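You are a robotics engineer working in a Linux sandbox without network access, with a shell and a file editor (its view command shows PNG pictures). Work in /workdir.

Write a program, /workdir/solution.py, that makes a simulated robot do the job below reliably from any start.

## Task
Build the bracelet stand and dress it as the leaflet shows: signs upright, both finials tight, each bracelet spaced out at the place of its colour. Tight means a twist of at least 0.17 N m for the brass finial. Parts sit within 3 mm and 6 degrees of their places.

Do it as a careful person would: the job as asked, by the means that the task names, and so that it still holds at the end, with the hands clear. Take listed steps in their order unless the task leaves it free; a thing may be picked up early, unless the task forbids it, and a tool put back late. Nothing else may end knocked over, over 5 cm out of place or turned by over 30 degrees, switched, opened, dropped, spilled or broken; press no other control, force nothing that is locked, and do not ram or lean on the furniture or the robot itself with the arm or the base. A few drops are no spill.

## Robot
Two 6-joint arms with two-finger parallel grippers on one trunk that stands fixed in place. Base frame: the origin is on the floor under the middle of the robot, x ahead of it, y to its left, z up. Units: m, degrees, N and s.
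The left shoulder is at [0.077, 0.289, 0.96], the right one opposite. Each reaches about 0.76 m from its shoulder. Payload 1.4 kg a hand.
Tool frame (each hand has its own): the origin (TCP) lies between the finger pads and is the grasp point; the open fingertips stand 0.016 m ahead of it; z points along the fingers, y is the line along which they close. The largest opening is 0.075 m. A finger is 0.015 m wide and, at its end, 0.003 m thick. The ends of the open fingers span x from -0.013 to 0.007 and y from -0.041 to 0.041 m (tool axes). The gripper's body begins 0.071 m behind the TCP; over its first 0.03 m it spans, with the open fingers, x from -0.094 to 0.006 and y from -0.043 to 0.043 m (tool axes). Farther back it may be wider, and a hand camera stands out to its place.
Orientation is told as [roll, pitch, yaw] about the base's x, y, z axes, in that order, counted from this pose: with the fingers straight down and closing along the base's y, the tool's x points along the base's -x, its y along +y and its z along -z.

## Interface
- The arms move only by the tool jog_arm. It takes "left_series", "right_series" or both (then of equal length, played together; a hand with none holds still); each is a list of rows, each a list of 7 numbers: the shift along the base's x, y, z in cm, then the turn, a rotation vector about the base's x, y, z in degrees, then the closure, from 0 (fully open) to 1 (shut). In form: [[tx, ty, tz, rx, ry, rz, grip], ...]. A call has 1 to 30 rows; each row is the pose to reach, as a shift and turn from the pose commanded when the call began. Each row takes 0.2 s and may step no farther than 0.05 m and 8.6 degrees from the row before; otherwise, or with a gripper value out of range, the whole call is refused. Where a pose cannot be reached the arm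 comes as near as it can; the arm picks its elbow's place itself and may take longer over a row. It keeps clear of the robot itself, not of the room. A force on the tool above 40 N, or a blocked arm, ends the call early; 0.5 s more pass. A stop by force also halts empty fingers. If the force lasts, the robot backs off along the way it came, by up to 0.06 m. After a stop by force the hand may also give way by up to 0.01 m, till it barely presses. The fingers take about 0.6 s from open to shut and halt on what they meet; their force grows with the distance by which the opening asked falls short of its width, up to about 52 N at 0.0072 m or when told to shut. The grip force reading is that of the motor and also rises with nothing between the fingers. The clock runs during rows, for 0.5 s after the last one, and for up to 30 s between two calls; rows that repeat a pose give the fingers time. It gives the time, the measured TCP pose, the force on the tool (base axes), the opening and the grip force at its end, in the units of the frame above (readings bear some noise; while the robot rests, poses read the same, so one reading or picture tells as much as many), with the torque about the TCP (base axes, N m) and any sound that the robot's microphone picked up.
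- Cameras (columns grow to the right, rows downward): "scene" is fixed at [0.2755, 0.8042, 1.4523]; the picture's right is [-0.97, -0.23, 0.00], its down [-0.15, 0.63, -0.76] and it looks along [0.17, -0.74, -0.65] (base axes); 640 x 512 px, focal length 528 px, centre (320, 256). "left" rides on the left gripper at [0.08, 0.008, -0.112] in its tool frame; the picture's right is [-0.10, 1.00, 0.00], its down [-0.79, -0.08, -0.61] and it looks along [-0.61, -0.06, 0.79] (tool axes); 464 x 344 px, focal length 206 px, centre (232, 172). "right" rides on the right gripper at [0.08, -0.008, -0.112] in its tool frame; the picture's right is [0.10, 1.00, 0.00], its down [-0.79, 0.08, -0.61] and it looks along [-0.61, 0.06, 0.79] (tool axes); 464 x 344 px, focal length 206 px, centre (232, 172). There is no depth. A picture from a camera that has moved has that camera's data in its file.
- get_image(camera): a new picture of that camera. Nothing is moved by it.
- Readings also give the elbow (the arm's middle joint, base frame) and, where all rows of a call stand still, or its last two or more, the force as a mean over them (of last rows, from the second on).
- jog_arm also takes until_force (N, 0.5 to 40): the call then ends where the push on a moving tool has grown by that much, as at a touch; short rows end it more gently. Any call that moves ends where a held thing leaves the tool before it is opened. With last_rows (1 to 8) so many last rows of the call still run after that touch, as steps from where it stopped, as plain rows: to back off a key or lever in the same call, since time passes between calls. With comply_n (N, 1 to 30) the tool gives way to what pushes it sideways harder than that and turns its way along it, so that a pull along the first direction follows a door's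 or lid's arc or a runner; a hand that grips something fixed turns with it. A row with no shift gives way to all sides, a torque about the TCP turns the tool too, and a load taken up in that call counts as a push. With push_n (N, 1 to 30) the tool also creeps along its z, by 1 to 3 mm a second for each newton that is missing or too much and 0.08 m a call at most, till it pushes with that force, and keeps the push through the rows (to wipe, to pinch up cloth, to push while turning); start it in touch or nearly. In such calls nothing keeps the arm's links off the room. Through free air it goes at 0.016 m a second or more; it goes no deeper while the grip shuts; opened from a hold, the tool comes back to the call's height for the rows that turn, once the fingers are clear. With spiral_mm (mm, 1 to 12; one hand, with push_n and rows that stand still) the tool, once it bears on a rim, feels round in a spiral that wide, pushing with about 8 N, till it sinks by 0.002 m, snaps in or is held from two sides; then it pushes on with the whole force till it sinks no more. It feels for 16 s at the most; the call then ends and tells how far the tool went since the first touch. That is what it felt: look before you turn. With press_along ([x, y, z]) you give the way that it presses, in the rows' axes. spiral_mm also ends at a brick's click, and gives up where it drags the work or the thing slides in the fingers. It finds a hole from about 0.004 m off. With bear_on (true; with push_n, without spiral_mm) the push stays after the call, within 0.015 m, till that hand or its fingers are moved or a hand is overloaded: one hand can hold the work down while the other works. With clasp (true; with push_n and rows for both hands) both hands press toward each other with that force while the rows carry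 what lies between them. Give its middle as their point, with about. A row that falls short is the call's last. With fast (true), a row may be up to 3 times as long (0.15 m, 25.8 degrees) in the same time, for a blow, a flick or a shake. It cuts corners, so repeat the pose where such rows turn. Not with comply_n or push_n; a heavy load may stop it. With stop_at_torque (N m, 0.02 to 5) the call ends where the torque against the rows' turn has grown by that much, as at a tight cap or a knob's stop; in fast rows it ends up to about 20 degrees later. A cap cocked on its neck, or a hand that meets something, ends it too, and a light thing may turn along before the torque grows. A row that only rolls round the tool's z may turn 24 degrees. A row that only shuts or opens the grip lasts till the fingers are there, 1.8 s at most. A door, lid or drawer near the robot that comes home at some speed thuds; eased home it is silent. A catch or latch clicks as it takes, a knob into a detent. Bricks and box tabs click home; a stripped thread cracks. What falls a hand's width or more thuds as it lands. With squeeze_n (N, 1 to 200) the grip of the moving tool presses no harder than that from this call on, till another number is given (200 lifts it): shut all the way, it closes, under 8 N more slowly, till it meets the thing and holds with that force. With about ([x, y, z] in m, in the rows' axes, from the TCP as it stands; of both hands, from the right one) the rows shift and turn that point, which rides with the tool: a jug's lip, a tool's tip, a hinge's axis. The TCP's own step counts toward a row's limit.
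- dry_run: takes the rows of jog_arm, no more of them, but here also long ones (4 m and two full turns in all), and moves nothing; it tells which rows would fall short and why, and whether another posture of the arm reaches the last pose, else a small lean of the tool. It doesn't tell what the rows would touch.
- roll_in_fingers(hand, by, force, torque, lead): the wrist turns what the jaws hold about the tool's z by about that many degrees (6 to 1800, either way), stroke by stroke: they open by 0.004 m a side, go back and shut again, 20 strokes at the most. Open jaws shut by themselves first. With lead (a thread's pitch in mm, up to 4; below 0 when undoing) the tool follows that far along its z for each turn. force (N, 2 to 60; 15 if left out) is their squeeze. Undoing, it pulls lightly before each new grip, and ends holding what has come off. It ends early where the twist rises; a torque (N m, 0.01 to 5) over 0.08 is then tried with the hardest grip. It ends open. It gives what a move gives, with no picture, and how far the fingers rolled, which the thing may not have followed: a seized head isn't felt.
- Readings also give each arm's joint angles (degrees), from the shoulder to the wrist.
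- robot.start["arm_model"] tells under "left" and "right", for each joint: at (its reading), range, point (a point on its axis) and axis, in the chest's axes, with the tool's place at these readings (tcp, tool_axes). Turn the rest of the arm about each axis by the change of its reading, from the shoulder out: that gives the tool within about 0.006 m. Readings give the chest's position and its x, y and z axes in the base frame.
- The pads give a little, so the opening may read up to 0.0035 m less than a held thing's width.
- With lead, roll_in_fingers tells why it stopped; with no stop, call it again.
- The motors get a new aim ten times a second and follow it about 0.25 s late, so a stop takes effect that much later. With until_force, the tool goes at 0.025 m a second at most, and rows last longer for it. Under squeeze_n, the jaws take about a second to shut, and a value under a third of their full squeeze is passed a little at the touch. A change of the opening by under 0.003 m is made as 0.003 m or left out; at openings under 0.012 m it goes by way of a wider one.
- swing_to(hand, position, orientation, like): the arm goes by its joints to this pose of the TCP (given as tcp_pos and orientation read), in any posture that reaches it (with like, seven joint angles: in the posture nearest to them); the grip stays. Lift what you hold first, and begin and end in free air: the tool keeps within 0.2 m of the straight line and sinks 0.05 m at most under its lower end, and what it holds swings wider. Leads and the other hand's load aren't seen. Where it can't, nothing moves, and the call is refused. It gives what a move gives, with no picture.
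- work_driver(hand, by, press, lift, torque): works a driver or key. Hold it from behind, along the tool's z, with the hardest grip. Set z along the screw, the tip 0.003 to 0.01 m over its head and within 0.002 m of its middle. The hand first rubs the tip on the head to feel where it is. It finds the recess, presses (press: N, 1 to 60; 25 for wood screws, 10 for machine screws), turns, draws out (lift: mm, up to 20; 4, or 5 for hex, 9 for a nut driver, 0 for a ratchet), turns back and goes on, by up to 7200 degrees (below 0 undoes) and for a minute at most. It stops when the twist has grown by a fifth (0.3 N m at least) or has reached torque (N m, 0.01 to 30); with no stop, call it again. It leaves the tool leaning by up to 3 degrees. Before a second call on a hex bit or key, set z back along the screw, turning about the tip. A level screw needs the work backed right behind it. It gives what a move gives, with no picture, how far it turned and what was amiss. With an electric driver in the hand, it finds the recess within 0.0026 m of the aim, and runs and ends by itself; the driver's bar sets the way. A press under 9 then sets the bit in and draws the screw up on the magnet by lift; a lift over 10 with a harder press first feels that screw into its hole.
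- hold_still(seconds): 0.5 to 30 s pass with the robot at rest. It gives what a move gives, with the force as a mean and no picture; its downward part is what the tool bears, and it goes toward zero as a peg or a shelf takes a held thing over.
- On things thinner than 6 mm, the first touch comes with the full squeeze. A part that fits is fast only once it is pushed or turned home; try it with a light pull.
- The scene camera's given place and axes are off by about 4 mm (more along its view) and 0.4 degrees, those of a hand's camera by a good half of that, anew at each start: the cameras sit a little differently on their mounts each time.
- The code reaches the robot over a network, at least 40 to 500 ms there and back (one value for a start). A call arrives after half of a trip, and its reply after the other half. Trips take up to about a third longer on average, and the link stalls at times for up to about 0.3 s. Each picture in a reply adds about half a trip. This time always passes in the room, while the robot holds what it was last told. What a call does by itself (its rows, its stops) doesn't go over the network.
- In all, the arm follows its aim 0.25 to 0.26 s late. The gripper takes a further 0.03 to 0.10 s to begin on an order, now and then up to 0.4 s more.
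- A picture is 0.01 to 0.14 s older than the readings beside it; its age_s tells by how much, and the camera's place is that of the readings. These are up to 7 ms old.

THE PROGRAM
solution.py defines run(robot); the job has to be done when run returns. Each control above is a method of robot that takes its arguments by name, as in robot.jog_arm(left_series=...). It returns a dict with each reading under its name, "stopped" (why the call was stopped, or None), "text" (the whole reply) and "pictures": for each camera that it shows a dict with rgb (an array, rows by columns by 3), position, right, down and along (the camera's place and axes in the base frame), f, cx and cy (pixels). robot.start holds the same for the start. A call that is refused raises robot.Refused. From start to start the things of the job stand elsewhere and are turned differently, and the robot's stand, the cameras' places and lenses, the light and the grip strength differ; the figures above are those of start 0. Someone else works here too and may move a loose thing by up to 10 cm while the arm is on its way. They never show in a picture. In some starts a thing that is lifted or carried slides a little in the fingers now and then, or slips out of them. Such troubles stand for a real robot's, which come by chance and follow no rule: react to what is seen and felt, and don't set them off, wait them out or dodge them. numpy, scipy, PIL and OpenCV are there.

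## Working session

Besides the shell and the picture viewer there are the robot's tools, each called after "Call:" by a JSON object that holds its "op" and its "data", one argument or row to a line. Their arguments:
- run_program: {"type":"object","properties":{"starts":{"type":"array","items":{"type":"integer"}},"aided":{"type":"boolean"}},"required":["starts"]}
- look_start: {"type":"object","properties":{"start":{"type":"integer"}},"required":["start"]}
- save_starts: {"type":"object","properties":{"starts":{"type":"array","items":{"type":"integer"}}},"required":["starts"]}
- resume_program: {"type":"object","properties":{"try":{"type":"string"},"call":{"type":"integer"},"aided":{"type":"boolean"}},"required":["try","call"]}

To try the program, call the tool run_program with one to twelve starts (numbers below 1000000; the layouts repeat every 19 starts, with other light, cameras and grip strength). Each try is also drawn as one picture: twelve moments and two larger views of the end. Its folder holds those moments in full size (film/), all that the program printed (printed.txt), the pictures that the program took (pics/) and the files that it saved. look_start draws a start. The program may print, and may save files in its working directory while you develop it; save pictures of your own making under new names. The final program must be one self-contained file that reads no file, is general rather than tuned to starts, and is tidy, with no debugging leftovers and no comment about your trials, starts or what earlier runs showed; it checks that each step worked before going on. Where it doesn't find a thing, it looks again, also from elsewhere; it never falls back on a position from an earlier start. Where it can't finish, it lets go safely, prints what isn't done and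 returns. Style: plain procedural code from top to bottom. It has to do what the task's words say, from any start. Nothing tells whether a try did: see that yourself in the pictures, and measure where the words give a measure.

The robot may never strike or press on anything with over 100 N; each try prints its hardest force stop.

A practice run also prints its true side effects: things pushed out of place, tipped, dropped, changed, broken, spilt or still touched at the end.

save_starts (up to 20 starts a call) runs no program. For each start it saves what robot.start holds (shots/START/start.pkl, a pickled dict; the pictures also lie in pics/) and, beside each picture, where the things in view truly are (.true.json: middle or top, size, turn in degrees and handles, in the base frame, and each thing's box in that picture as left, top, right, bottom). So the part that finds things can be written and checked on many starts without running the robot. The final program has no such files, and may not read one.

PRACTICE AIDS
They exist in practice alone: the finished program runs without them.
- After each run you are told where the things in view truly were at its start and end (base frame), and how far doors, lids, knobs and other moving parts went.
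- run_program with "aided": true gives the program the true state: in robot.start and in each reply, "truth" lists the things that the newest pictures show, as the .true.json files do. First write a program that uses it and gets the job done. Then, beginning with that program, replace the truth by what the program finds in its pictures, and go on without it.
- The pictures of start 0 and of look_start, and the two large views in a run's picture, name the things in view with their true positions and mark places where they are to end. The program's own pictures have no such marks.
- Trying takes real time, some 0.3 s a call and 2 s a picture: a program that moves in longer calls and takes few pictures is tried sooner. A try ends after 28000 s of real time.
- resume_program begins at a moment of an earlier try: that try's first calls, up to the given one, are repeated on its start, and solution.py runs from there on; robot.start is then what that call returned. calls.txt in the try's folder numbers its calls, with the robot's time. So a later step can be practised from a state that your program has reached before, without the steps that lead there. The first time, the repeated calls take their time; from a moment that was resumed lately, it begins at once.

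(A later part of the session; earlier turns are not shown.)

```bash
cd /workdir/dev; cat src/p4_calib.py src/p5_room.py src/p6_move.py
```

```text
# ---------------------------------------------------------------- where the hands truly are

# An arm's errors (degrees and mm), row by row: joint zeros, its mount's shift and turn, its camera's shift and turn,
# and the joints' backlash, flex and play. Each has a usual value and a spread.
ERROR_MEAN = np.array([[0, 0.37, 0.29, -0.3, 0, 0], [0, 0, 0, 0, -0.97, 0], [0, 0, 0, 0, 0, 0],
                       [-0.12, -0.02, 0, -0.01, -0.05, -0.05], [0, -0.04, -0.05, -0.18, 0, 0], [0, 0, 0, -0.14, -0.19, 0]])
ERROR_SPREAD = np.array([[0.6, 0.6, 0.6, 2.5, 2, 3], [8, 5, 2.5, 0.3, 0.35, 0], [0.4, 0.4, 0.4, 0.3, 0.3, 0.3],
                         [0.07] * 6, [0, 0.03, 0.03, 0.2, 0.2, 0], [0, 0, 0, 0.15, 0.15, 0]])
ARMS = {hand: {"errors": ERROR_MEAN, "mount": CAMERA_MOUNT[hand]} for hand in SIDE}


def joint_error(hand, q, way, errors):
    zeros, _, _, backlash, flex, play = errors
    torque = weight_torque(hand, q)
    return zeros + backlash * way + flex * torque + play * np.tanh(10 * torque)


def mount_error(hand, errors):
    return pose(p=shoulder(hand)) @ nudge(errors[1]) @ pose(p=-shoulder(hand))


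def true_tool(hand, q, way=0.0, errors=None):
    """The pose of the tool at these joint readings, after the joints last moved this way."""
    errors = ARMS[hand]["errors"] if errors is None else errors
    return mount_error(hand, errors) @ forward(hand, q + joint_error(hand, q, way, errors))


def joints_for(hand, T, way=0.0):
    """The joint readings at which the tool truly has this pose; NaN where there are none."""
    errors = ARMS[hand]["errors"]
    q = inverse(hand, inv(mount_error(hand, errors)) @ T)
    return q - joint_error(hand, q - errors[0], way, errors)


def camera_on(hand, errors=None):
    errors = ARMS[hand]["errors"] if errors is None else errors
    return nudge(errors[2]) @ ARMS[hand]["mount"]


def eye_of(picture, errors=None):
    return true_tool(picture["hand"], picture["q"], picture["way"], errors) @ camera_on(picture["hand"], errors)


def fit_mount(hand, pictures):
    """Find the camera's place on the gripper from pictures of the open fingers."""
    views = [view_of({**picture, "free": np.ones_like(picture["free"])}, CAMERA_MOUNT[hand]) for picture in pictures]
    fingers = refine("fingers", np.eye(4), views, [2.5, 2.5, 2.5, 0.02, 0.02, 0.02], 10)[0]
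    ARMS[hand]["mount"] = inv(fingers) @ CAMERA_MOUNT[hand]


def fit_cast(hand, pictures):
    """Find the colour that this camera gives to the table top."""
    tints = np.vstack([table_pixels(picture, eye_of(picture)) for picture in pictures])
    ARMS[hand]["cast"] = np.median(tints[tints[:, 2] > np.percentile(tints[:, 2], 45)], 0)
    for picture in pictures:
        balance(picture, eye_of(picture), ARMS[hand]["cast"])


def rough_errors(hand, pictures):
    """Search for the joint zeros at which all pictures show the base in one place. Gives that pose, or None."""
    ARMS[hand]["errors"] = ERROR_MEAN
    fit_cast(hand, pictures)
    views = [view_of(picture, eye_of(picture)) for picture in pictures]
    poses = hunches("slab", "upright", chart(views, (0.1, -0.5), (0.85, 0.55)), 20)
    if not len(poses):
        return None
    start = poses[np.argmax(sum(likeness("slab", poses, views)))]
    random, mean, spread = np.random.default_rng(2), np.zeros(12), np.eye(12)
    for _ in range(9):
        z = random.multivariate_normal(mean, spread, 250)
        errors = np.repeat(ERROR_MEAN[:, None], len(z), 1)
        errors[0] += z[:, :6] * ERROR_SPREAD[0]
        errors[1, :, :3] += z[:, 6:9] * ERROR_SPREAD[1, :3]
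        poses = start @ nudge(np.c_[25 * z[:, 9:11], np.zeros((len(z), 3)), 5 * z[:, 11]])
        score = sum(sum(likeness("slab", view["eye"] @ inv(eye_of(view["picture"], errors)) @ poses, [view], 80)) for view in views)
        best = np.argsort(0.03 * (z[:, :9] ** 2).sum(1) - score)[:30]
        mean, spread = z[best].mean(0), 0.75 * np.cov(z[best].T) + 0.25 * spread
    ARMS[hand]["errors"] = errors[:, best].mean(1)
    return poses[best[0]]


def sighting(picture, kind, T, reach):
    """The base's pose in the camera by one picture alone, or None if that isn't clear."""
    view = view_of(picture, eye_of(picture))
    T, share, count, information = refine(kind, T, [view], [10, 10, 10, 3, 3, 3], reach, view["eye"])
    if share < 0.8 or count < 60:
        return None
    noise = np.diag(np.repeat([0.0003, np.radians(0.06)], 3) ** 2) * (1 if kind == "base" else 25)
    weight = np.linalg.cholesky(np.linalg.inv(np.linalg.inv(information + np.eye(6)) + noise)).T
    return picture["q"], picture["way"], inv(view["eye"]) @ T, weight


def fit_errors(sightings, base):
    """Fit the arms' errors and the base's pose to the sightings of each hand. Gives the pose and each one's misfit."""
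    stacks = {hand: [np.array(part) for part in zip(*found)] for hand, found in sightings.items()}
    errors_in = lambda z: zip(stacks, ERROR_MEAN + ERROR_SPREAD * z[3:].reshape(-1, 6, 6))
    base_in = lambda z: base @ nudge(np.array([z[0], z[1], 0, 0, 0, z[2]]))

    def misfits(z):
        rows = []
        for hand, errors in errors_in(z):
            q, way, seen, weight = stacks[hand]
            off = seen @ inv(base_in(z)) @ true_tool(hand, q, way, errors) @ camera_on(hand, errors)
            rows.append(np.einsum("nij,nj->ni", weight, np.c_[off[:, :3, 3], np.radians(turn_of(off))]))
        return np.vstack(rows)

    def eased(z):
        rows = misfits(z)
        return np.r_[(rows / (1 + (rows ** 2).sum(1, keepdims=True) / 25) ** 0.35).ravel(), z[3:]]

    start = [(ARMS[hand]["errors"] - ERROR_MEAN).ravel() / np.maximum(ERROR_SPREAD.ravel(), 1e-6) for hand in stacks]
    z = least_squares(eased, np.concatenate([np.zeros(3)] + start), ftol=1e-3, max_nfev=30).x
    for hand, errors in errors_in(z):
        ARMS[hand]["errors"] = errors
    return base_in(z), np.linalg.norm(misfits(z), axis=1)


def calibrate(pictures, base, rounds=(("base", 5), ("base", 3))):
    """Improve the errors of the arms that took these pictures. Gives the base's pose, or None if they don't agree on one."""
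    for kind, reach in rounds:
        found = {}
        for picture in pictures:
            found.setdefault(picture["hand"], []).extend(filter(None, [sighting(picture, kind, base, reach)]))
        if min(map(len, found.values())) < 4:
            return None
        base, misfits = fit_errors(found, pose(rot([0, 0, yaw_of(base)]), np.r_[base[:2, 3], TABLE_Z + 0.028]))
    return base if np.median(misfits) < 5 else None


def first_calibration(hand, pictures):
    """The same for an arm of which nothing is known yet."""
    base = rough_errors(hand, pictures)
    if base is None or (base := calibrate(pictures, base, (("slab", 8), ("slab", 5)))) is None:
        return None
    views = best_views([view_of(picture, eye_of(picture)) for picture in pictures], base, 8)
    fits = [settle_on("base", base @ spin(z=yaw), views, [2, 2, 0, 0, 0, 1]) for yaw in (0, 90, 180, 270)]
    return calibrate(pictures, max(fits, key=lambda fit: fit[1])[0])


# ---------------------------------------------------------------- room to move

RANDOM = np.random.default_rng(3)
THINGS = {"trunk": {"kind": "trunk", "pose": np.eye(4), "state": "fixed"}}
# A finger row by row: tool z, the x where it begins, and its thickness (mm).
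FINGER = [(16, -9, 3), (8, -14, 4.5), (0, -19, 6), (-10, -26, 8), (-20, -37, 11), (-30, -49, 15), (-40, -69, 19), (-48, -92, 22)]
FINGER_POINTS = np.array([[x, y, z, 0] for z, low, thick in FINGER for x in np.linspace(low, 6, 3 - low // 40) for y in (0, thick)]) / 1000
BODY_BALLS = np.array([[x, y, -86, 15] for x in (-79, -56, -32, -9) for y in (-28, 0, 28)]
                      + [[x, y, z, 0] for x in (-94, 6) for y in (-43, -21, 0, 21, 43) for z in (-71, -101)]
                      + [[-44, 0, z, 34] for z in (-115, -140, -166)] + [[x, 0, -122, 10] for x in (10, 30, 50)]) / 1000


def arm_balls(hand, q, width):
    """Centres (..., n, 3) and radii of balls that cover an arm from the elbow to the fingertips,
    and the centres of the hand's balls as the robot itself reckons them."""
    elbow, knuckle, wrist, tool = chain(hand, q + ARMS[hand]["errors"][0])
    finger = FINGER_POINTS + [0, width / 2, 0, 0]
    own = np.vstack([finger, finger * [1, -1, 1, 1], BODY_BALLS, [0.085, 0.008 * SIDE[hand], -0.119, 0.02]])
    forearm = np.stack([elbow + part * (knuckle - elbow) for part in (0, 0.25, 0.5, 0.75, 1)], -2)
    centres = np.concatenate([put(true_tool(hand, q), own[:, :3]), put(wrist, [[-0.045, 0, 0], [0, 0, -0.037]]), forearm], -2)
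    return centres, np.r_[own[:, 3], 0.04, 0.04, 0.06, 0.06, 0.055, 0.05, 0.05], put(forward(hand, q), own[:, :3])


def room_round(points, radii, skip=(), close=()):
    """The least distance from each set of points (..., n, 3) to the table and the things, up to 0.04 m.
    The things named as close are meant to be come near, so their distance counts for more."""
    flat, radii = points.reshape(-1, 3), np.broadcast_to(radii, points.shape[:-1]).ravel()
    room = np.full(len(flat), 0.04)
    if "table" not in skip:
        room = np.minimum(room, (flat[:, 2] - radii - TABLE_Z) * (8 if "table" in close else 1))
    for name, thing in THINGS.items():
        if name not in skip and thing["state"] != "held":
            frames, halves, middles = SHAPES[thing["kind"]]["solids"]
            near = np.linalg.norm(flat - thing["pose"][:3, 3], axis=1) - radii < SHAPES[thing["kind"]]["radius"] + 0.04
            if near.any():
                apart = distance_to((thing["pose"] @ frames, halves, middles), flat[near]) - radii[near]
                room[near] = np.minimum(room[near], apart * (8 if name in close else 1))
    return room.reshape(points.shape[:-1]).min(-1, initial=0.04)


def arm_room(hand, q, width, skip=(), close=()):
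    """The same for an arm, which also has to keep off both shoulders and the robot's guard round its trunk."""
    centres, radii, reckoned = arm_balls(hand, q, width)
    guard = distance_to(SHAPES["guard"]["solids"], reckoned.reshape(-1, 3)).reshape(reckoned.shape[:-1]) - radii[:-7] - 0.008
    other = np.linalg.norm(centres - shoulder(OTHER[hand]), axis=-1) - radii - 0.11
    own = np.linalg.norm(centres[..., :-5, :] - shoulder(hand), axis=-1) - radii[:-5] - 0.075
    return np.min([room_round(centres, radii, skip, close), other.min(-1), own.min(-1), guard.min(-1)], 0)


def thing_room(kind, poses, skip=(), close=()):
    """The same for a thing at these poses."""
    form = SHAPES[kind]
    return room_round(put(poses, np.vstack([form["edges"][:90, :3], form["skin"][:40, :3]])), 0.0, skip, close)


def load_room(hand, q):
    """The room round an arm as it now grips, with what it holds."""
    arm = ARMS[hand]
    room = arm_room(hand, q, max(arm["width"], FULL_OPEN * (1 - arm["grip"])))
    return np.minimum(room, thing_room(THINGS[arm["held"]]["kind"], true_tool(hand, q) @ arm["hold"])) if arm["held"] else room


def strain(q):
    """How awkward a posture is; infinite if it is out of range."""
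    margin = np.minimum(q - JOINT_RANGE[:, 0], JOINT_RANGE[:, 1] - q) - [0, 0, 20, 0, 10, 0]
    cost = (np.maximum(1 - margin / 20, 0) ** 2).sum(-1) + (((q - [0, 30, 80, 40, 90, 0]) / [150, 150, 150, 200, 120, 250]) ** 2).sum(-1)
    return np.where((margin > 2.5).all(-1), cost, np.inf)


def is_free(hand, a, b, ends, wanted):
    """Whether the straight way between two postures has the wanted room, of which less is asked near the route's ends."""
    q = np.linspace(a, b, int(np.abs(b - a).max() / 1.5) + 2)
    asked = np.min([room - 0.003 + 0.002 * np.maximum(np.abs(q - end).max(1) - 3, 0) for end, room in ends], 0)
    return all((load_room(hand, q[k::4]) > np.minimum(asked[k::4], wanted)).all() for k in range(min(4, len(q))))


def shortest_free(hand, nodes, ends, wanted):
    """The shortest free way from the first of these postures to the second by way of the others, or None."""
    lengths = np.linalg.norm((nodes[:, None] - nodes) * [1, 1, 1, 0.6, 0.6, 0.3], axis=-1) + 8
    free = set()
    for _ in range(300):
        before = dijkstra(lengths, indices=1, directed=False, return_predecessors=True)[1]
        if before[0] < 0:
            break
        way = [0]
        while way[-1] != 1:
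            way.append(before[way[-1]])
        for i, j in zip(way, way[1:]):
            if (i, j) not in free and not is_free(hand, nodes[i], nodes[j], ends, wanted):
                lengths[i, j] = lengths[j, i] = np.inf
                break
            free.add((i, j))
        else:
            return list(nodes[way[1:]])
    return None


def route(hand, start, goal, wanted):
    """Postures by which the arm gets from one posture to another with the wanted room; None if there are none.
    Ways that go up or back from both ends are tried first, then ever more detours."""
    ends = [(q, load_room(hand, q)) for q in (start, goal)]
    if is_free(hand, start, goal, ends, wanted):
        return [goal]
    exits = [moved(T, length * unit(way)) for T in true_tool(hand, np.array([start, goal])) for length in (0.03, 0.07, 0.12, 0.18, 0.25)
             for way in (AXES[2], -T[:3, 2], AXES[2] + 0.6 * unit((shoulder(hand) - T[:3, 3]) * [1, 1, 0]))]
    tools = true_tool(hand, start + np.clip(RANDOM.uniform(-0.4, 1.4, (600, 1)), 0, 1) * (goal - start))
    steps = (RANDOM.normal(size=(600, 6)) * [50, 50, 60, 12, 12, 15] + [-20, 0, 80, 0, 0, 0]) * RANDOM.uniform(0.1, 1.6, (600, 1))
    detours = pose(rot(steps[:, 3:]) @ tools[:, :3, :3], tools[:, :3, 3] + steps[:, :3] / 1000)
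    exits, detours = [q[np.isfinite(strain(q))] for q in (joints_for(hand, np.array(exits)), joints_for(hand, detours))]
    detours = detours[load_room(hand, detours) > wanted + 0.003]
    for count in (0, 25, 100):
        if corners := shortest_free(hand, np.vstack([start, goal, exits, detours[:count]]), ends, wanted):
            return corners
    return None


# ---------------------------------------------------------------- moving the arms

STIFFNESS = np.array([80, 80, 80, 10, 10, 10.0])
TOOL_FLIP = np.diag([-1.0, 1, -1])


def mishaps(robot):
    """The errors after which a step is tried again; a LookupError ends the job."""
    return RuntimeError, ValueError, robot.Refused


def note(reply):
    """Keep both arms' readings, and the way in which each joint last moved."""
    for hand, arm in ARMS.items():
        R = Rotation.from_euler("xyz", reply[hand + "_orientation"], degrees=True).as_matrix() @ TOOL_FLIP
        q = inverse(hand, pose(R, reply[hand + "_tcp_pos"]))
        step = q - arm.get("q", q)
        arm["way"] = np.where(np.abs(step) > 0.15, np.sign(step), arm.get("way", 0.0))
        arm["q"], arm["width"], arm["twist"] = q, reply[hand + "_width"], reply[hand + "_torque"][2]


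def tool_of(hand):
    return true_tool(hand, ARMS[hand]["q"], ARMS[hand]["way"])


def swing(robot, hand, q):
    """Send the arm to a posture near by, which also makes its aim known again."""
    T, now = forward(hand, q), ARMS[hand]["q"]
    angles = Rotation.from_matrix(T[:3, :3] @ TOOL_FLIP).as_euler("xyz", degrees=True)
    note(robot.swing_to(hand=hand, position=T[:3, 3].tolist(), orientation=angles.tolist(), like=np.insert(now, 2, 0).tolist()))
    ARMS[hand]["aim"] = np.array(q)


def play(robot, hand, aims, **options):
    """Give the motors these aims one after another, with rows in between where a step is too long."""
    arm, rows = ARMS[hand], []
    aims = np.clip(aims, JOINT_RANGE[:, 0] + 0.3, JOINT_RANGE[:, 1] - 0.3)
    for a, b in zip(np.vstack([arm["aim"], aims]), aims):
        length, angle = gap(forward(hand, a), forward(hand, b))
        rows += list(np.linspace(a, b, int(max(length / 0.04, angle / 7, np.abs(b - a).max() / 8)) + 2)[1:])
    for part in np.array_split(rows, (len(rows) + 29) // 30):
        start, tools = forward(hand, arm["aim"]), forward(hand, part)
        series = np.c_[100 * (tools[:, :3, 3] - start[:3, 3]), turn_of(tools @ inv(start)), np.full(len(part), arm["grip"])]
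        reply = robot.jog_arm(**{hand + "_series": series.tolist()}, **options)
        note(reply)
        arm["aim"] = part[-1]
        if trouble := reply["stopped"] or [reply[key] for key in reply if "out of reach" in key]:
            swing(robot, hand, arm["q"])
            raise RuntimeError(f"the {hand} arm was stopped: {trouble}")
    return reply


def lead(hand, q, way):
    """How far beyond a posture the aim has to lie for joints that move this way to get there against friction."""
    torque = weight_torque(hand, q)
    band = [0.51, 0.56, 0.95, 0.66, 0.8, 0.82] + np.abs(torque) * [0, 0.1, 0, 0.39, 0, 0]
    return way * band + [0, 0.17, -0.12, 0.12, 0, 0] + torque * [0, 0.06, 0, 0.27, 1.8, 0]


def bearing(hand, q, wrench, point):
    """How far beyond a posture the aim has to lie for the arm to bear with this force and torque on a point in the room."""
    force, lever = wrench[:3], point - true_tool(hand, q)[:3, 3]
    return np.degrees(jacobian(hand, q).T @ np.r_[force, wrench[3:] + np.cross(lever, force)] / STIFFNESS)


def follow(robot, hand, postures, extra=0.0):
    """Lead the joints through these postures, one a row, and let them rest at the last."""
    path, way, ways = np.vstack([ARMS[hand]["q"], postures]), np.zeros(6), []
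    for k in range(1, len(path)):
        ahead = path[min(k + 1, len(path) - 1)] - path[k - 1]
        way = np.where(np.abs(ahead) > 0.06, np.sign(ahead), way)
        ways.append(way)
    aims = path[1:] + lead(hand, path[1:], np.array(ways)) + extra
    return play(robot, hand, np.vstack([aims, aims[-1], aims[-1], aims[-1] - lead(hand, path[-1], way) + lead(hand, path[-1], 0)]))


def eased(length, angle, pace):
    """Fractions of a way, one a row, that start and end gently."""
    t = np.linspace(0, 1, int(max(length / pace, angle / (180 * pace))) + 4)[1:]
    return 6 * t ** 2 - 8 * t ** 3 + 3 * t ** 4


def glide(robot, hand, goal, pace=0.012):
    """Move the tool in a straight line to a pose."""
    start = tool_of(hand)
    way = np.sign(joints_for(hand, goal) - ARMS[hand]["q"])
    postures = joints_for(hand, blend(start, goal, eased(*gap(start, goal), pace)), way)
    if not np.isfinite(postures).all():
        raise RuntimeError(f"out of the {hand} arm's reach")
    follow(robot, hand, postures)


def travel(robot, hand, goal):
    """Move the arm to a posture by a free way; the narrower the way, the slower."""
    start = ARMS[hand]["q"]
    for wanted in (0.025, 0.012, 0.005):
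        if corners := route(hand, start, goal, wanted):
            legs = [a + eased(np.abs(b - a).max() / 180, 0, 0.007 + 0.6 * wanted)[:, None] * (b - a) for a, b in zip([start] + corners, corners)]
            return follow(robot, hand, np.vstack(legs))
    raise RuntimeError(f"no free way for the {hand} arm")


def grip(robot, hand, opening, squeeze=200):
    """Set the fingers to an opening; at 0 they close on what is between them."""
    ARMS[hand]["grip"] = float(np.clip(1 - opening / FULL_OPEN, 0, 1))
    play(robot, hand, [ARMS[hand]["aim"]] * 3, squeeze_n=squeeze)


def snap(robot, hand):
    """Take a picture with a hand's camera."""
    arm = ARMS[hand]
    picture = develop(robot.get_image(camera=hand)["pictures"][hand], hand, arm["mount"], arm["width"], arm["way"])
    if "cast" in arm:
        balance(picture, eye_of(picture), arm["cast"])
    return picture
```

```bash
cd /workdir/dev; cat src/p7_look.py src/p8_plan.py
```

```text
# ---------------------------------------------------------------- looking round

# Tool poses of the left hand (mirrored for the right) from which the whole table is seen: x, y, z, heading, tilt, lean.
SURVEY = [(0.25, 0.52, 1.0, 0, 2, 0), (0.25, 0.28, 1.0, 0, 2, 0), (0.25, 0.05, 1.0, 0, 4, 0), (0.42, 0.07, 1.03, 0, 22, 0),
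          (0.42, 0.32, 1.03, 0, 15, 0), (0.42, 0.55, 1.03, 0, 20, 0), (0.56, 0.42, 1.04, -15, 38, 0), (0.52, 0.2, 1.03, -75, 25, -20),
          (0.4, 0.2, 1.03, -90, 25, -10), (0.3, 0.15, 1.03, -50, 20, 0), (0.36, 0.0, 1.03, 20, 25, 20), (0.3, 0.12, 1.06, 0, 35, 0),
          (0.45, 0.3, 1.03, 70, 10, 20)]
# For each kind that is searched for: the merit that a find needs, and the names of its things.
STOCK = {"leaflet": (0.1, ["leaflet"]), "bar": (0.4, ["bar 1", "bar 2"]), "tall post": (0.35, ["tall post"]),
         "red sign": (0.4, ["red sign"]), "tray": (0.3, ["tray 1", "tray 2"]), "collar": (0.45, ["collar 1", "collar 2"]),
         "finial": (0.5, ["finial 1", "finial 2"]), "bracelet": (0.42, [f"bracelet {k}" for k in range(8)])}
REST_POSE = (0.17, 0.52, 1.05, 55, 10, 0)
OUTLOOKS = np.array([downward(heading, tilt, lean) for heading in range(-135, 136, 15) for tilt in range(-15, 61, 15) for lean in (-25, 0, 25)])


def posture(hand, x, y, z, heading, tilt, lean):
    s = SIDE[hand]
    return inverse(hand, moved(downward(s * heading, tilt, s * lean), [x, s * y, z]))


def make_way(robot, hand):
    """Send the other arm to its resting place."""
    rest = posture(OTHER[hand], *REST_POSE)
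    if np.abs(ARMS[OTHER[hand]]["q"] - rest).max() > 5:
        travel(robot, OTHER[hand], rest)


def covers(*without):
    return [(thing["kind"], thing["pose"]) for name, thing in THINGS.items()
            if name not in without and thing["state"] not in ("held", "guessed")]


def look_at(robot, hand, point, distance, earlier=(), without=()):
    """A view of a point from about that far, from another side than the earlier views; None if there is no such place."""
    camera = camera_on(hand)
    sight = put(camera, [[0, -0.35 * distance, 0.94 * distance]])
    tools = moved(OUTLOOKS, point - put(OUTLOOKS, sight)[:, 0])
    q, eyes = joints_for(hand, tools), (tools @ camera)[:, :3, 3]
    sides = unit(eyes - point)
    cost = strain(q) + np.abs(q - ARMS[hand]["q"]).max(1) / 120 + 2 * (sides[:, 2] - 0.85) ** 2
    for view in earlier:
        cost = cost + 3 * np.exp(-((sides - unit(view["eye"][:3, 3] - point)) ** 2).sum(1) / 0.25)
    unseen = [name for name, thing in THINGS.items() if name in without or thing["state"] == "guessed"]
    for k in np.argsort(cost)[:min(120, np.isfinite(cost).sum())]:
        line = np.linspace(eyes[k], point + 0.05 * sides[k], 20)
        if load_room(hand, q[k]) > 0.025 and room_round(line, 0.0, unseen) > 0.008:
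            make_way(robot, hand)
            travel(robot, hand, q[k])
            picture = snap(robot, hand)
            return view_of(picture, eye_of(picture), covers(*without))
    return None


def circle(robot, hand, point, distance, count, without=()):
    """Views of a point from several sides."""
    views = []
    for _ in range(count):
        views += filter(None, [look_at(robot, hand, point, distance, views, without)])
    return views


def nearer_hand(point):
    return "left" if point[1] > 0 else "right"


def survey(robot, hand):
    """Picture the table from high up with one hand and learn its arm's errors. Gives the pictures and the base's pose."""
    make_way(robot, hand)
    grip(robot, hand, FULL_OPEN)
    pictures = []
    for place in SURVEY[::5]:
        travel(robot, hand, posture(hand, *place))
        pictures.append(snap(robot, hand))
    fit_mount(hand, pictures)
    grip(robot, hand, 0.0)
    for place in SURVEY[::-1]:
        travel(robot, hand, posture(hand, *place))
        pictures.append(snap(robot, hand))
    base = rough_errors(hand, pictures)
    if base is not None:
        pictures += [view["picture"] for view in circle(robot, hand, base[:3, 3], 0.41, 4)]
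        base = first_calibration(hand, pictures)
    if base is None:
        raise RuntimeError(f"the {hand} camera didn't show the base clearly")
    return pictures, base


def enter(name, kind, T, views, rest="upright", state="loose"):
    THINGS[name] = {"kind": kind, "pose": T, "rest": rest, "state": state, "tried": [], "missed": []}
    for view in views:
        cover(view, kind, T)


def missing(kind):
    return [name for name in STOCK[kind][1] if name not in THINGS]


def accept(kind, found, views, extra=0.0):
    """Enter the clearest of these finds as things that were missing. Tells whether there were any."""
    before = missing(kind)
    for merit, rest, T in sorted(found, key=lambda entry: -entry[0]):
        if missing(kind) and merit >= STOCK[kind][0] + extra and is_vacant(kind, T):
            enter(missing(kind)[0], kind, T, views, rest)
    return missing(kind) != before


def gather(kind, views):
    if missing(kind):
        accept(kind, find(kind, views, ["upright"]), views)


def gather_bracelets(views):
    """Bracelets lie or stand on the table, or stand in the pockets of the trays."""
    if missing("bracelet"):
        accept("bracelet", find("bracelet", views, ["upright", "lying"], 12), views, 0.1)
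    gather("tray", views)
    pockets = [THINGS[name]["pose"] @ shift(x=x / 1000, z=0.03) for name in STOCK["tray"][1] if name in THINGS for x in POCKET_X]
    while missing("bracelet") and pockets:
        found = try_poses("bracelet", "upright", np.array(pockets), np.zeros(len(pockets)), views, len(pockets))
        if not accept("bracelet", found, views):
            break


def gather_signs(views):
    """The red sign is the easiest to see; the others stand in the rack's other slots."""
    gather("red sign", views)
    if "red sign" in THINGS and "rack" not in THINGS:
        red = THINGS["red sign"]["pose"]
        red = THINGS["red sign"]["pose"] = red @ spin(z=180 * (red[0, 0] < 0))
        slots = [red @ shift(x=0.04 * k) for k in range(-2, 3)]
        fits = {kind: [settle_on(kind, T, best_views(views, T), [1.5, 1.5, 0.5, 0, 0, 1]) for T in slots] for kind in ("cream sign", "black sign")}
        orders = [(i, j) for i in range(5) for j in range(5) if len({i, j, 2}) == 3 and np.ptp([i, j, 2]) == 2]
        i, j = max(orders, key=lambda order: fits["cream sign"][order[0]][1] + fits["black sign"][order[1]][1])
        enter("cream sign", "cream sign", fits["cream sign"][i][0], views)
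        enter("black sign", "black sign", fits["black sign"][j][0], views)
        enter("rack", "rack", slots[(i + j + 2) // 3] @ shift(z=-0.022), views, state="fixed")


def gather_posts(views):
    """The tall post is the easier to see; the short one stands next to it in the holder."""
    gather("tall post", views)
    if "tall post" in THINGS and "holder" not in THINGS:
        tall = THINGS["tall post"]["pose"]
        poses = np.array([tall @ spin(z=yaw) @ shift(y=0.06) for yaw in range(0, 360, 3)])
        T = poses[np.argmax(sum(likeness("short post", poses, best_views(views, tall @ shift(z=0.06), 12))))]
        THINGS["tall post"]["pose"] = T @ shift(y=-0.06)
        enter("short post", "short post", T, views)
        enter("holder", "holder", T @ shift(y=-0.03, z=0.009), views, state="fixed")


def gather_tall(views):
    gather("leaflet", views)
    gather("bar", views)
    gather_posts(views)
    if "leaflet" in THINGS and "holder" in THINGS:
        THINGS["unknown"]["kind"] = "low clutter"


def take_stock(views):
    """Find in the views all that isn't known yet. Gives the names of what is still missing."""
    gather_tall(views)
    gather_signs(views)
    gather_bracelets(views)
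    gather("collar", views)
    gather("finial", views)
    for kind, rest in (("bracelet", "lying"), ("finial", "upright"), ("collar", "upright"), ("bracelet", "upright")):
        if missing(kind):
            spots = odd_spots(views)[:60 // len(yaws_for(kind, rest)) + 6]
            accept(kind, [entry for spot in spots for entry in search(kind, views, [rest], spot, 0.045)], views, 0.05)
    gather("tray", views)
    return [name for kind in STOCK for name in missing(kind)]


def start_afresh(pictures, base):
    """Forget all but the table and the base. Gives the pictures' views."""
    for name in list(THINGS)[1:]:
        del THINGS[name]
    THINGS["unknown"] = {"kind": "high clutter", "pose": shift(z=TABLE_Z), "state": "guessed"}
    views = [view_of(picture, eye_of(picture), covers()) for picture in pictures]
    if views:
        find_table(chart(views, (0.1, -0.8), (1.0, 0.8)))
        enter("base", "base", base, views)
    return views


def name_bracelets(views):
    """Give each bracelet the name of its colour."""
    rings = [THINGS.pop(name) for name in STOCK["bracelet"][1]]
    shares = [hues_of(ring["pose"], views) for ring in rings]
    for k, colour in zip(*linear_sum_assignment([list(share.values()) for share in shares], maximize=True)):
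        THINGS[list(shares[k])[colour] + " bracelet"] = rings[k]


def look_round(robot):
    """Learn the arms' errors and where everything is: first from high up, then from nearer."""
    start_afresh([], None)
    (left, seen_left), (right, seen_right) = survey(robot, "left"), survey(robot, "right")
    pictures, base = left + right, blend(seen_left, seen_right, [0.5])[0]
    for hand, seen in zip(SIDE, (seen_left, seen_right)):
        ARMS[hand]["errors"][1, :2] += 1000 * (base - seen)[:2, 3]
    if (base := calibrate(pictures, base, (("base", 7), ("base", 4)))) is not None:
        gather_tall(start_afresh(pictures, base))
        for hand in ("right", "left"):
            spots = [[TABLE[0, 0] + x, SIDE[hand] * y, TABLE_Z] for x, y in ((0.1, 0.2), (0.1, 0.33), (0.1, 0.46), (0.36, 0.45), (0.42, 0.27))]
            views = circle(robot, hand, base[:3, 3], 0.23, 6, ["base"]) + [look_at(robot, hand, np.array(spot), 0.27) for spot in spots]
            pictures += [view["picture"] for view in views if view]
        base = calibrate(pictures, base)
    if base is None:
        raise RuntimeError("the pictures don't agree on where the base is")
    views, visited = start_afresh(pictures, base), [np.zeros(3)]
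    for _ in range(4):
        if not (unseen := take_stock(views)):
            del THINGS["unknown"]
            name_bracelets(views)
            for thing in THINGS.values():
                if thing["kind"] in HANDLING:
                    set_down(thing)
            return
        for spot in [spot for spot in odd_spots(views) if np.linalg.norm(spot - visited, axis=1).min() > 0.04][:3]:
            visited.append(spot)
            views += circle(robot, nearer_hand(spot), spot, 0.24, 3)
    raise RuntimeError("not found: " + ", ".join(unseen))


# ---------------------------------------------------------------- choosing grasps

PAD = np.array([[-0.002, 0, 0.007]])
UP = np.array([0.0, 0.0, 1.0])
TILTS = range(-30, 51, 10)


def pinches(frame, x, low, tilts, width, cost=0.0):
    """Grasps from above in a frame of the thing, with the pads at x and the fingertips down to that height (mm)."""
    grasps = []
    for tilt in tilts:
        tool = downward(0, tilt)
        place = [x / 1000 - put(tool, PAD)[0, 0], 0, low / 1000 - put(tool, FINGER_POINTS[:24, :3])[:, 2].min()]
        grasps.append((frame @ moved(tool, place), width / 1000, cost + 0.3 * (tilt / 50) ** 2))
    return grasps


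def from_lying(x, low, width):
    """Grasps of a lying thing, at that place along it, with which it can also be held upright."""
    return pinches(spin(y=-90), x, low, (-35, -30), width, 0.3) + pinches(spin(y=90), -x, low, (45, 50), width, 0.3)


def along_lying(x, low, width):
    """Grasps of a lying thing by which it can be shifted or tipped."""
    return [grasp for end in (-1, 1) for grasp in pinches(spin(y=-90 * end), x * end, low, (-20, 0, 20, 35), width)]


# For each kind: the grasps (tool pose on the thing, width, cost) by which it is fitted, those by which it is only shifted,
# the turns that leave it alike, and the squeeze (N).
HANDLING = {
    **{sign: (pinches(spin(), 0, 4, TILTS, 54) + pinches(spin(), 0, 11, TILTS, 54, 0.3) + from_lying(15, -1.3, 54),
              along_lying(0, -1.3, 54) + [grasp for yaw in (90, -90) for grasp in pinches(spin(y=90) @ spin(z=yaw), 0, -1.3, (0, 25, 45), 54)],
              turns(2, 180), 200) for sign in SLOT_Y},
    **{post: (pinches(spin(), 0, shaft - 18, TILTS, 20) + from_lying(shaft - 14, -8, 20),
              along_lying(0.6 * shaft, -8, 20), turns(2, 90), 200) for post, shaft in SHAFT.items()},
    "collar": (pinches(spin(), 0, -3.3, TILTS, 40) + pinches(spin(), -12, -3.3, (45, 50), 40),
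               pinches(spin(y=-90), 0, 0, TILTS, 40) + pinches(spin(y=90), 0, 0, TILTS, 40), turns(2, 90), 200),
    "bar": (pinches(spin(), 0, -6, TILTS, 46),
            [grasp for roll in range(-40, 121, 20) for x in (-70, -34, 34, 70)
             for grasp in pinches(spin(x=roll), x, -10, (0, 25, 45), 44, abs(x) / 30)], turns(2, 180), 200),
    "finial": (pinches(spin(), 0, -9, TILTS, 24) + from_lying(2, -9, 24),
               along_lying(1, -9, 24) + pinches(spin(y=180), 0, -5, (-35, -20, 0, 20, 35, 50), 24), turns(2, 15), 200),
    "bracelet": (pinches(spin(), 0, -8, TILTS, 65) + pinches(spin(y=90), 0, -8.3, (-35, -30, 0, 20, 35, 45, 50), 65),
                 [grasp for yaw in (90, -90) for grasp in pinches(shift(z=0.0305) @ spin(z=yaw), 0, -7, (-20, 0, 20), 19.5, 1)]
                 + [grasp for y in (-0.031, 0.031) for grasp in pinches(shift(y=y) @ spin(y=90), 0, -4, (-30, -15, 0, 20, 40), 3, 1)],
                 np.vstack([turns(0, 15), spin(z=180) @ turns(0, 15)]), 20),
}
# The ways in which a kind is put down on the table, if not just upright, and how unsteady each is.
PARKED = {"bracelet": {"lying": 0, "upright": 1}, "finial": {"upright": 0, "lying": 1},
          **dict.fromkeys(SHAFT, {"lying": 0, "standing": 0.5}), **dict.fromkeys(SLOT_Y, {"lying": 0})}
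HOLDERS = ["rack", "holder", "tray 1", "tray 2"]
LIFT = 0.04 * UP


def grasps_of(name, fitting=False):
    """The grasps of a thing by (hand, number); all, or only those by which it is fitted. Those that were tried cost more."""
    grasps = sum(HANDLING[THINGS[name]["kind"]][:2 - fitting], [])
    return {(hand, g): (hold, width, price + THINGS[name]["tried"].count((hand, g)) / 2)
            for hand in SIDE for g, (hold, width, price) in enumerate(grasps)}


def line(poses, step, count):
    """For each pose, poses along a straight way that begins there."""
    return moved(poses[..., None, :, :], np.linspace(0, 1, count)[:, None] * np.asarray(step)[..., None, :])


def stations(name, P, grasps, out=LIFT, spare=0.02, close=HOLDERS):
    """Those of the grasps by which a thing can be held at a pose and moved free by the shift out, and with which the hand
    can come or go with the fingers open by the spare width. Gives for each its cost, the thing's pose,
    the empty hand's shift and the grasp."""
    thing, alike, best = THINGS[name], HANDLING[THINGS[name]["kind"]][2], {}
    close, count = [name, "table", *close], int(np.linalg.norm(out) / 0.02) + 2
    THINGS[name] = {**thing, "pose": P, "state": "loose"}
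    for (hand, g), (hold, width, price) in grasps.items():
        poses, opening = P @ alike, min(width + spare, FULL_OPEN)
        poses = poses[np.isfinite(strain(joints_for(hand, poses @ hold))) & ((poses @ hold)[:, 2, 2] < -0.2)]
        if len(poses):
            poses = poses[arm_room(hand, joints_for(hand, poses @ hold), opening, (), close) > 0.003]
        if not len(poses):
            continue
        T = poses @ hold
        backs = 0.07 * np.stack([-T[:, :3, 2], unit(UP - T[:, :3, 2]), np.broadcast_to(UP, (len(T), 3))], 1)
        carried, empty = joints_for(hand, line(T, out, count)), joints_for(hand, line(T[:, None], backs, 5))
        costs = strain(carried).max(-1)[:, None] + 0.3 * strain(empty).max(-1) + price
        k, b = np.unravel_index(np.argsort(costs, None)[:min(12, np.isfinite(costs).sum())], costs.shape)
        room = np.minimum(arm_room(hand, carried[k], width, [name], close).min(-1), arm_room(hand, empty[k, b], opening, (), close).min(-1))
        totals = costs[k, b] + np.maximum(0.02 - room, 0) * 60
        if (room > 0.003).any():
            pick = np.argmin(np.where(room > 0.003, totals, np.inf))
            best[hand, g] = (totals[pick], poses[k[pick]], backs[k[pick], b[pick]], (hold, width, price))
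    THINGS[name] = thing
    return best


def supports(name):
    """The holders, and whatever a thing lies on or against."""
    others = [other for other in THINGS if other != name]
    touches = lambda other: thing_room(THINGS[name]["kind"], THINGS[name]["pose"], ["table", *set(THINGS) - {other}]) < 0.003
    return HOLDERS + list(filter(touches, others))


def picks_of(name, grasps):
    """The stations at which a thing can be picked up where it is."""
    return stations(name, THINGS[name]["pose"], grasps, close=supports(name))


def stations_later(name, P, grasps, rows):
    """The stations at a pose once the whole stand is built where these plan rows end."""
    base = THINGS["base"]
    THINGS["base"] = {**base, "kind": "stand", "pose": on_plan(rows[-1])}
    found = stations(name, P, grasps)
    THINGS["base"] = base
    return found


def cheapest(first, second):
    """The (hand, grasp) that serves best at two stations, and its cost."""
    return min([(key, first[key][0] + second[key][0]) for key in first if key in second], key=lambda entry: entry[1], default=(None, np.inf))


def usable(found):
    return {key: station[3] for key, station in found.items()}


def free_spots(name, keep_clear):
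    """Poses on the table with much room round a thing, within easy reach and off the plan rows that the base will pass.
    Gives the way it lies and the pose, roughly the best first."""
    kind, spots = THINGS[name]["kind"], []
    x, y = np.meshgrid(np.arange(TABLE[0, 0] + 0.03, 0.62, 0.025), np.arange(-0.6, 0.61, 0.025))
    places = np.c_[x.ravel(), y.ravel(), np.full(x.size, TABLE_Z)]
    reach = np.hypot(places[:, 0] - shoulder("left")[0], np.abs(places[:, 1]) - shoulder("left")[1])
    for rest, unsteady in PARKED.get(kind, {"upright": 0}).items():
        resting, period = RESTS[kind][rest]
        resting = moved(resting, middle_of(kind, resting) * [-1, -1, 0] - 0.0025 * ((kind, rest) == ("bracelet", "upright")) * UP)
        for yaw in np.arange(0, max(period, 90), 15):
            poses = moved(spin(z=yaw) @ resting, places)
            points = put(poses, SHAPES[kind]["edges"][:40, :3])
            room = np.minimum(room_round(points, 0.0, [name, "table"]), sweep_room(keep_clear, points.reshape(-1, 3)).reshape(len(poses), -1).min(1))
            costs = 100 * (0.04 - room) + 10 * np.abs(reach - 0.37) + 2 * np.linalg.norm(places - THINGS[name]["pose"][:3, 3], axis=1)
            free = (room > 0.012) & on_table(points, 0.02 + 0.04 * unsteady).all(1) & (reach > 0.22)
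            spots += zip((costs + unsteady + 0.5 * np.log(RANDOM.random(len(costs))))[free], [rest] * free.sum(), poses[free])
    return [spot[1:] for spot in sorted(spots, key=lambda spot: spot[0])]


def askew(kind, P, limit):
    """Poses from which a thing drops into about this one: just above the table, and tipped by up to that many degrees."""
    axes = [axis for axis in P[:3, :3].T if abs(axis[2]) < 0.5]
    poses = [turned(P, part * limit * axis, middle_of(kind, P)) for part in (0.5, -0.5, 1, -1) for axis in axes]
    poses = [moved(T, (TABLE_Z + RANDOM.uniform(0.004, 0.014) - put(T, SHAPES[kind]["edges"][:, :3])[:, 2].min()) * UP) for T in poses]
    return [T for T in poses if middle_of(kind, T)[2] < middle_of(kind, P)[2] + 0.04]


def plan_parking(name, picks, wanted, keep_clear):
    """A spot where a thing can be put with one of the grasps that pick it up, and be taken with one of the wanted ones.
    If need be it is let go askew, or only brought to lie in another way. Gives the (hand, grasp), the station
    at that spot and the way it then lies, which is None if it has to drop into it."""
    thing, spots = THINGS[name], free_spots(name, keep_clear)
    for limit, final, count in ((0, True, 200), (34, True, 100), (34, False, 60), (90, False, 60)):
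        plans = []
        for k, (rest, P) in enumerate([spot for spot in spots if final or thing["state"] == "held" or spot[0] != thing["rest"]][:count]):
            takes = stations_later(name, P, usable(wanted), keep_clear) if final else {}
            for T in [] if final and not takes else askew(thing["kind"], P, limit) if limit else [P]:
                if puts := stations(name, T, usable(picks)):
                    key, cost = cheapest(picks, puts)
                    cost += k / 40 + gap(T, P)[1] / 20 + (cheapest(takes, wanted)[1] if final else 0)
                    plans.append((cost, key, puts[key], None if limit else rest))
                    break
            if len(plans) == 5:
                break
        if plans:
            return min(plans, key=lambda plan: plan[0])[1:]
    raise RuntimeError("no spot to put the " + name)


# ---------------------------------------------------------------- the stand as the leaflet shows it

SOCKET_DEPTH, SLOT_DEPTH = 22, 22
SAG = 0.0073 * UP
POSTS = list(SOCKET_X)
# Bracelets in the leaflet's order: the post whose bar they hang on, and how far to the left of it (mm).
BRACELETS = {"yellow": ("short post", -45), "teal": ("short post", 45), "purple": ("short post", -90), "orange": ("short post", 90),
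             "white": ("tall post", -45), "red": ("tall post", 45), "blue": ("tall post", -90), "green": ("tall post", 90)}


def leaflet_steps():
    """The leaflet's steps, one for each part: the kind or name that is fitted, the kind that takes it, its pose on the base,
    how deep it goes in or on, and the shift (in the base's axes) that takes it well off."""
    top = {post: SHAFT[post] - SOCKET_DEPTH for post in POSTS}
    rows = [(sign, "base", [SLOT_X, SLOT_Y[sign], 27 - SLOT_DEPTH], 0, SLOT_DEPTH, 12 * UP) for sign in ("black sign", "red sign", "cream sign")]
    rows += [(post, "base", [SOCKET_X[post], 0, -SOCKET_DEPTH], 0, SOCKET_DEPTH, 12 * UP) for post in POSTS[::-1]]
    rows += [("collar", post, [SOCKET_X[post], 0, 4.5], 0, top[post], (TENON + STUD + 10) * UP) for post in POSTS[::-1]]
    rows += [("bar", post, [SOCKET_X[post], 0, top[post] + HUB / 2], 90, TENON, (STUD + 10) * UP) for post in POSTS]
    rows += [("finial", "bar", [SOCKET_X[post], 0, top[post] + HUB + 11], 0, TENON + STUD - HUB, 10 * UP) for post in POSTS]
    rows += [(colour + " bracelet", "bar", [SOCKET_X[post], y, top[post] + HUB / 2], 90, 0, (np.sign(y) * 150 - y) * AXES[1])
             for colour, (post, y) in BRACELETS.items()]
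    posts = lambda mate, x: None if mate == "base" else POSTS[list(SOCKET_X.values()).index(x)]
    return [{"part": part, "family": part.split()[-1], "mate": mate, "post": posts(mate, place[0]), "place": moved(spin(z=yaw), np.array(place) / 1000),
             "depth": depth / 1000, "out": (depth * UP + clear) / 1000, "by": None, "done": False, "turns": 0.0} for part, mate, place, yaw, depth, clear in rows]
```

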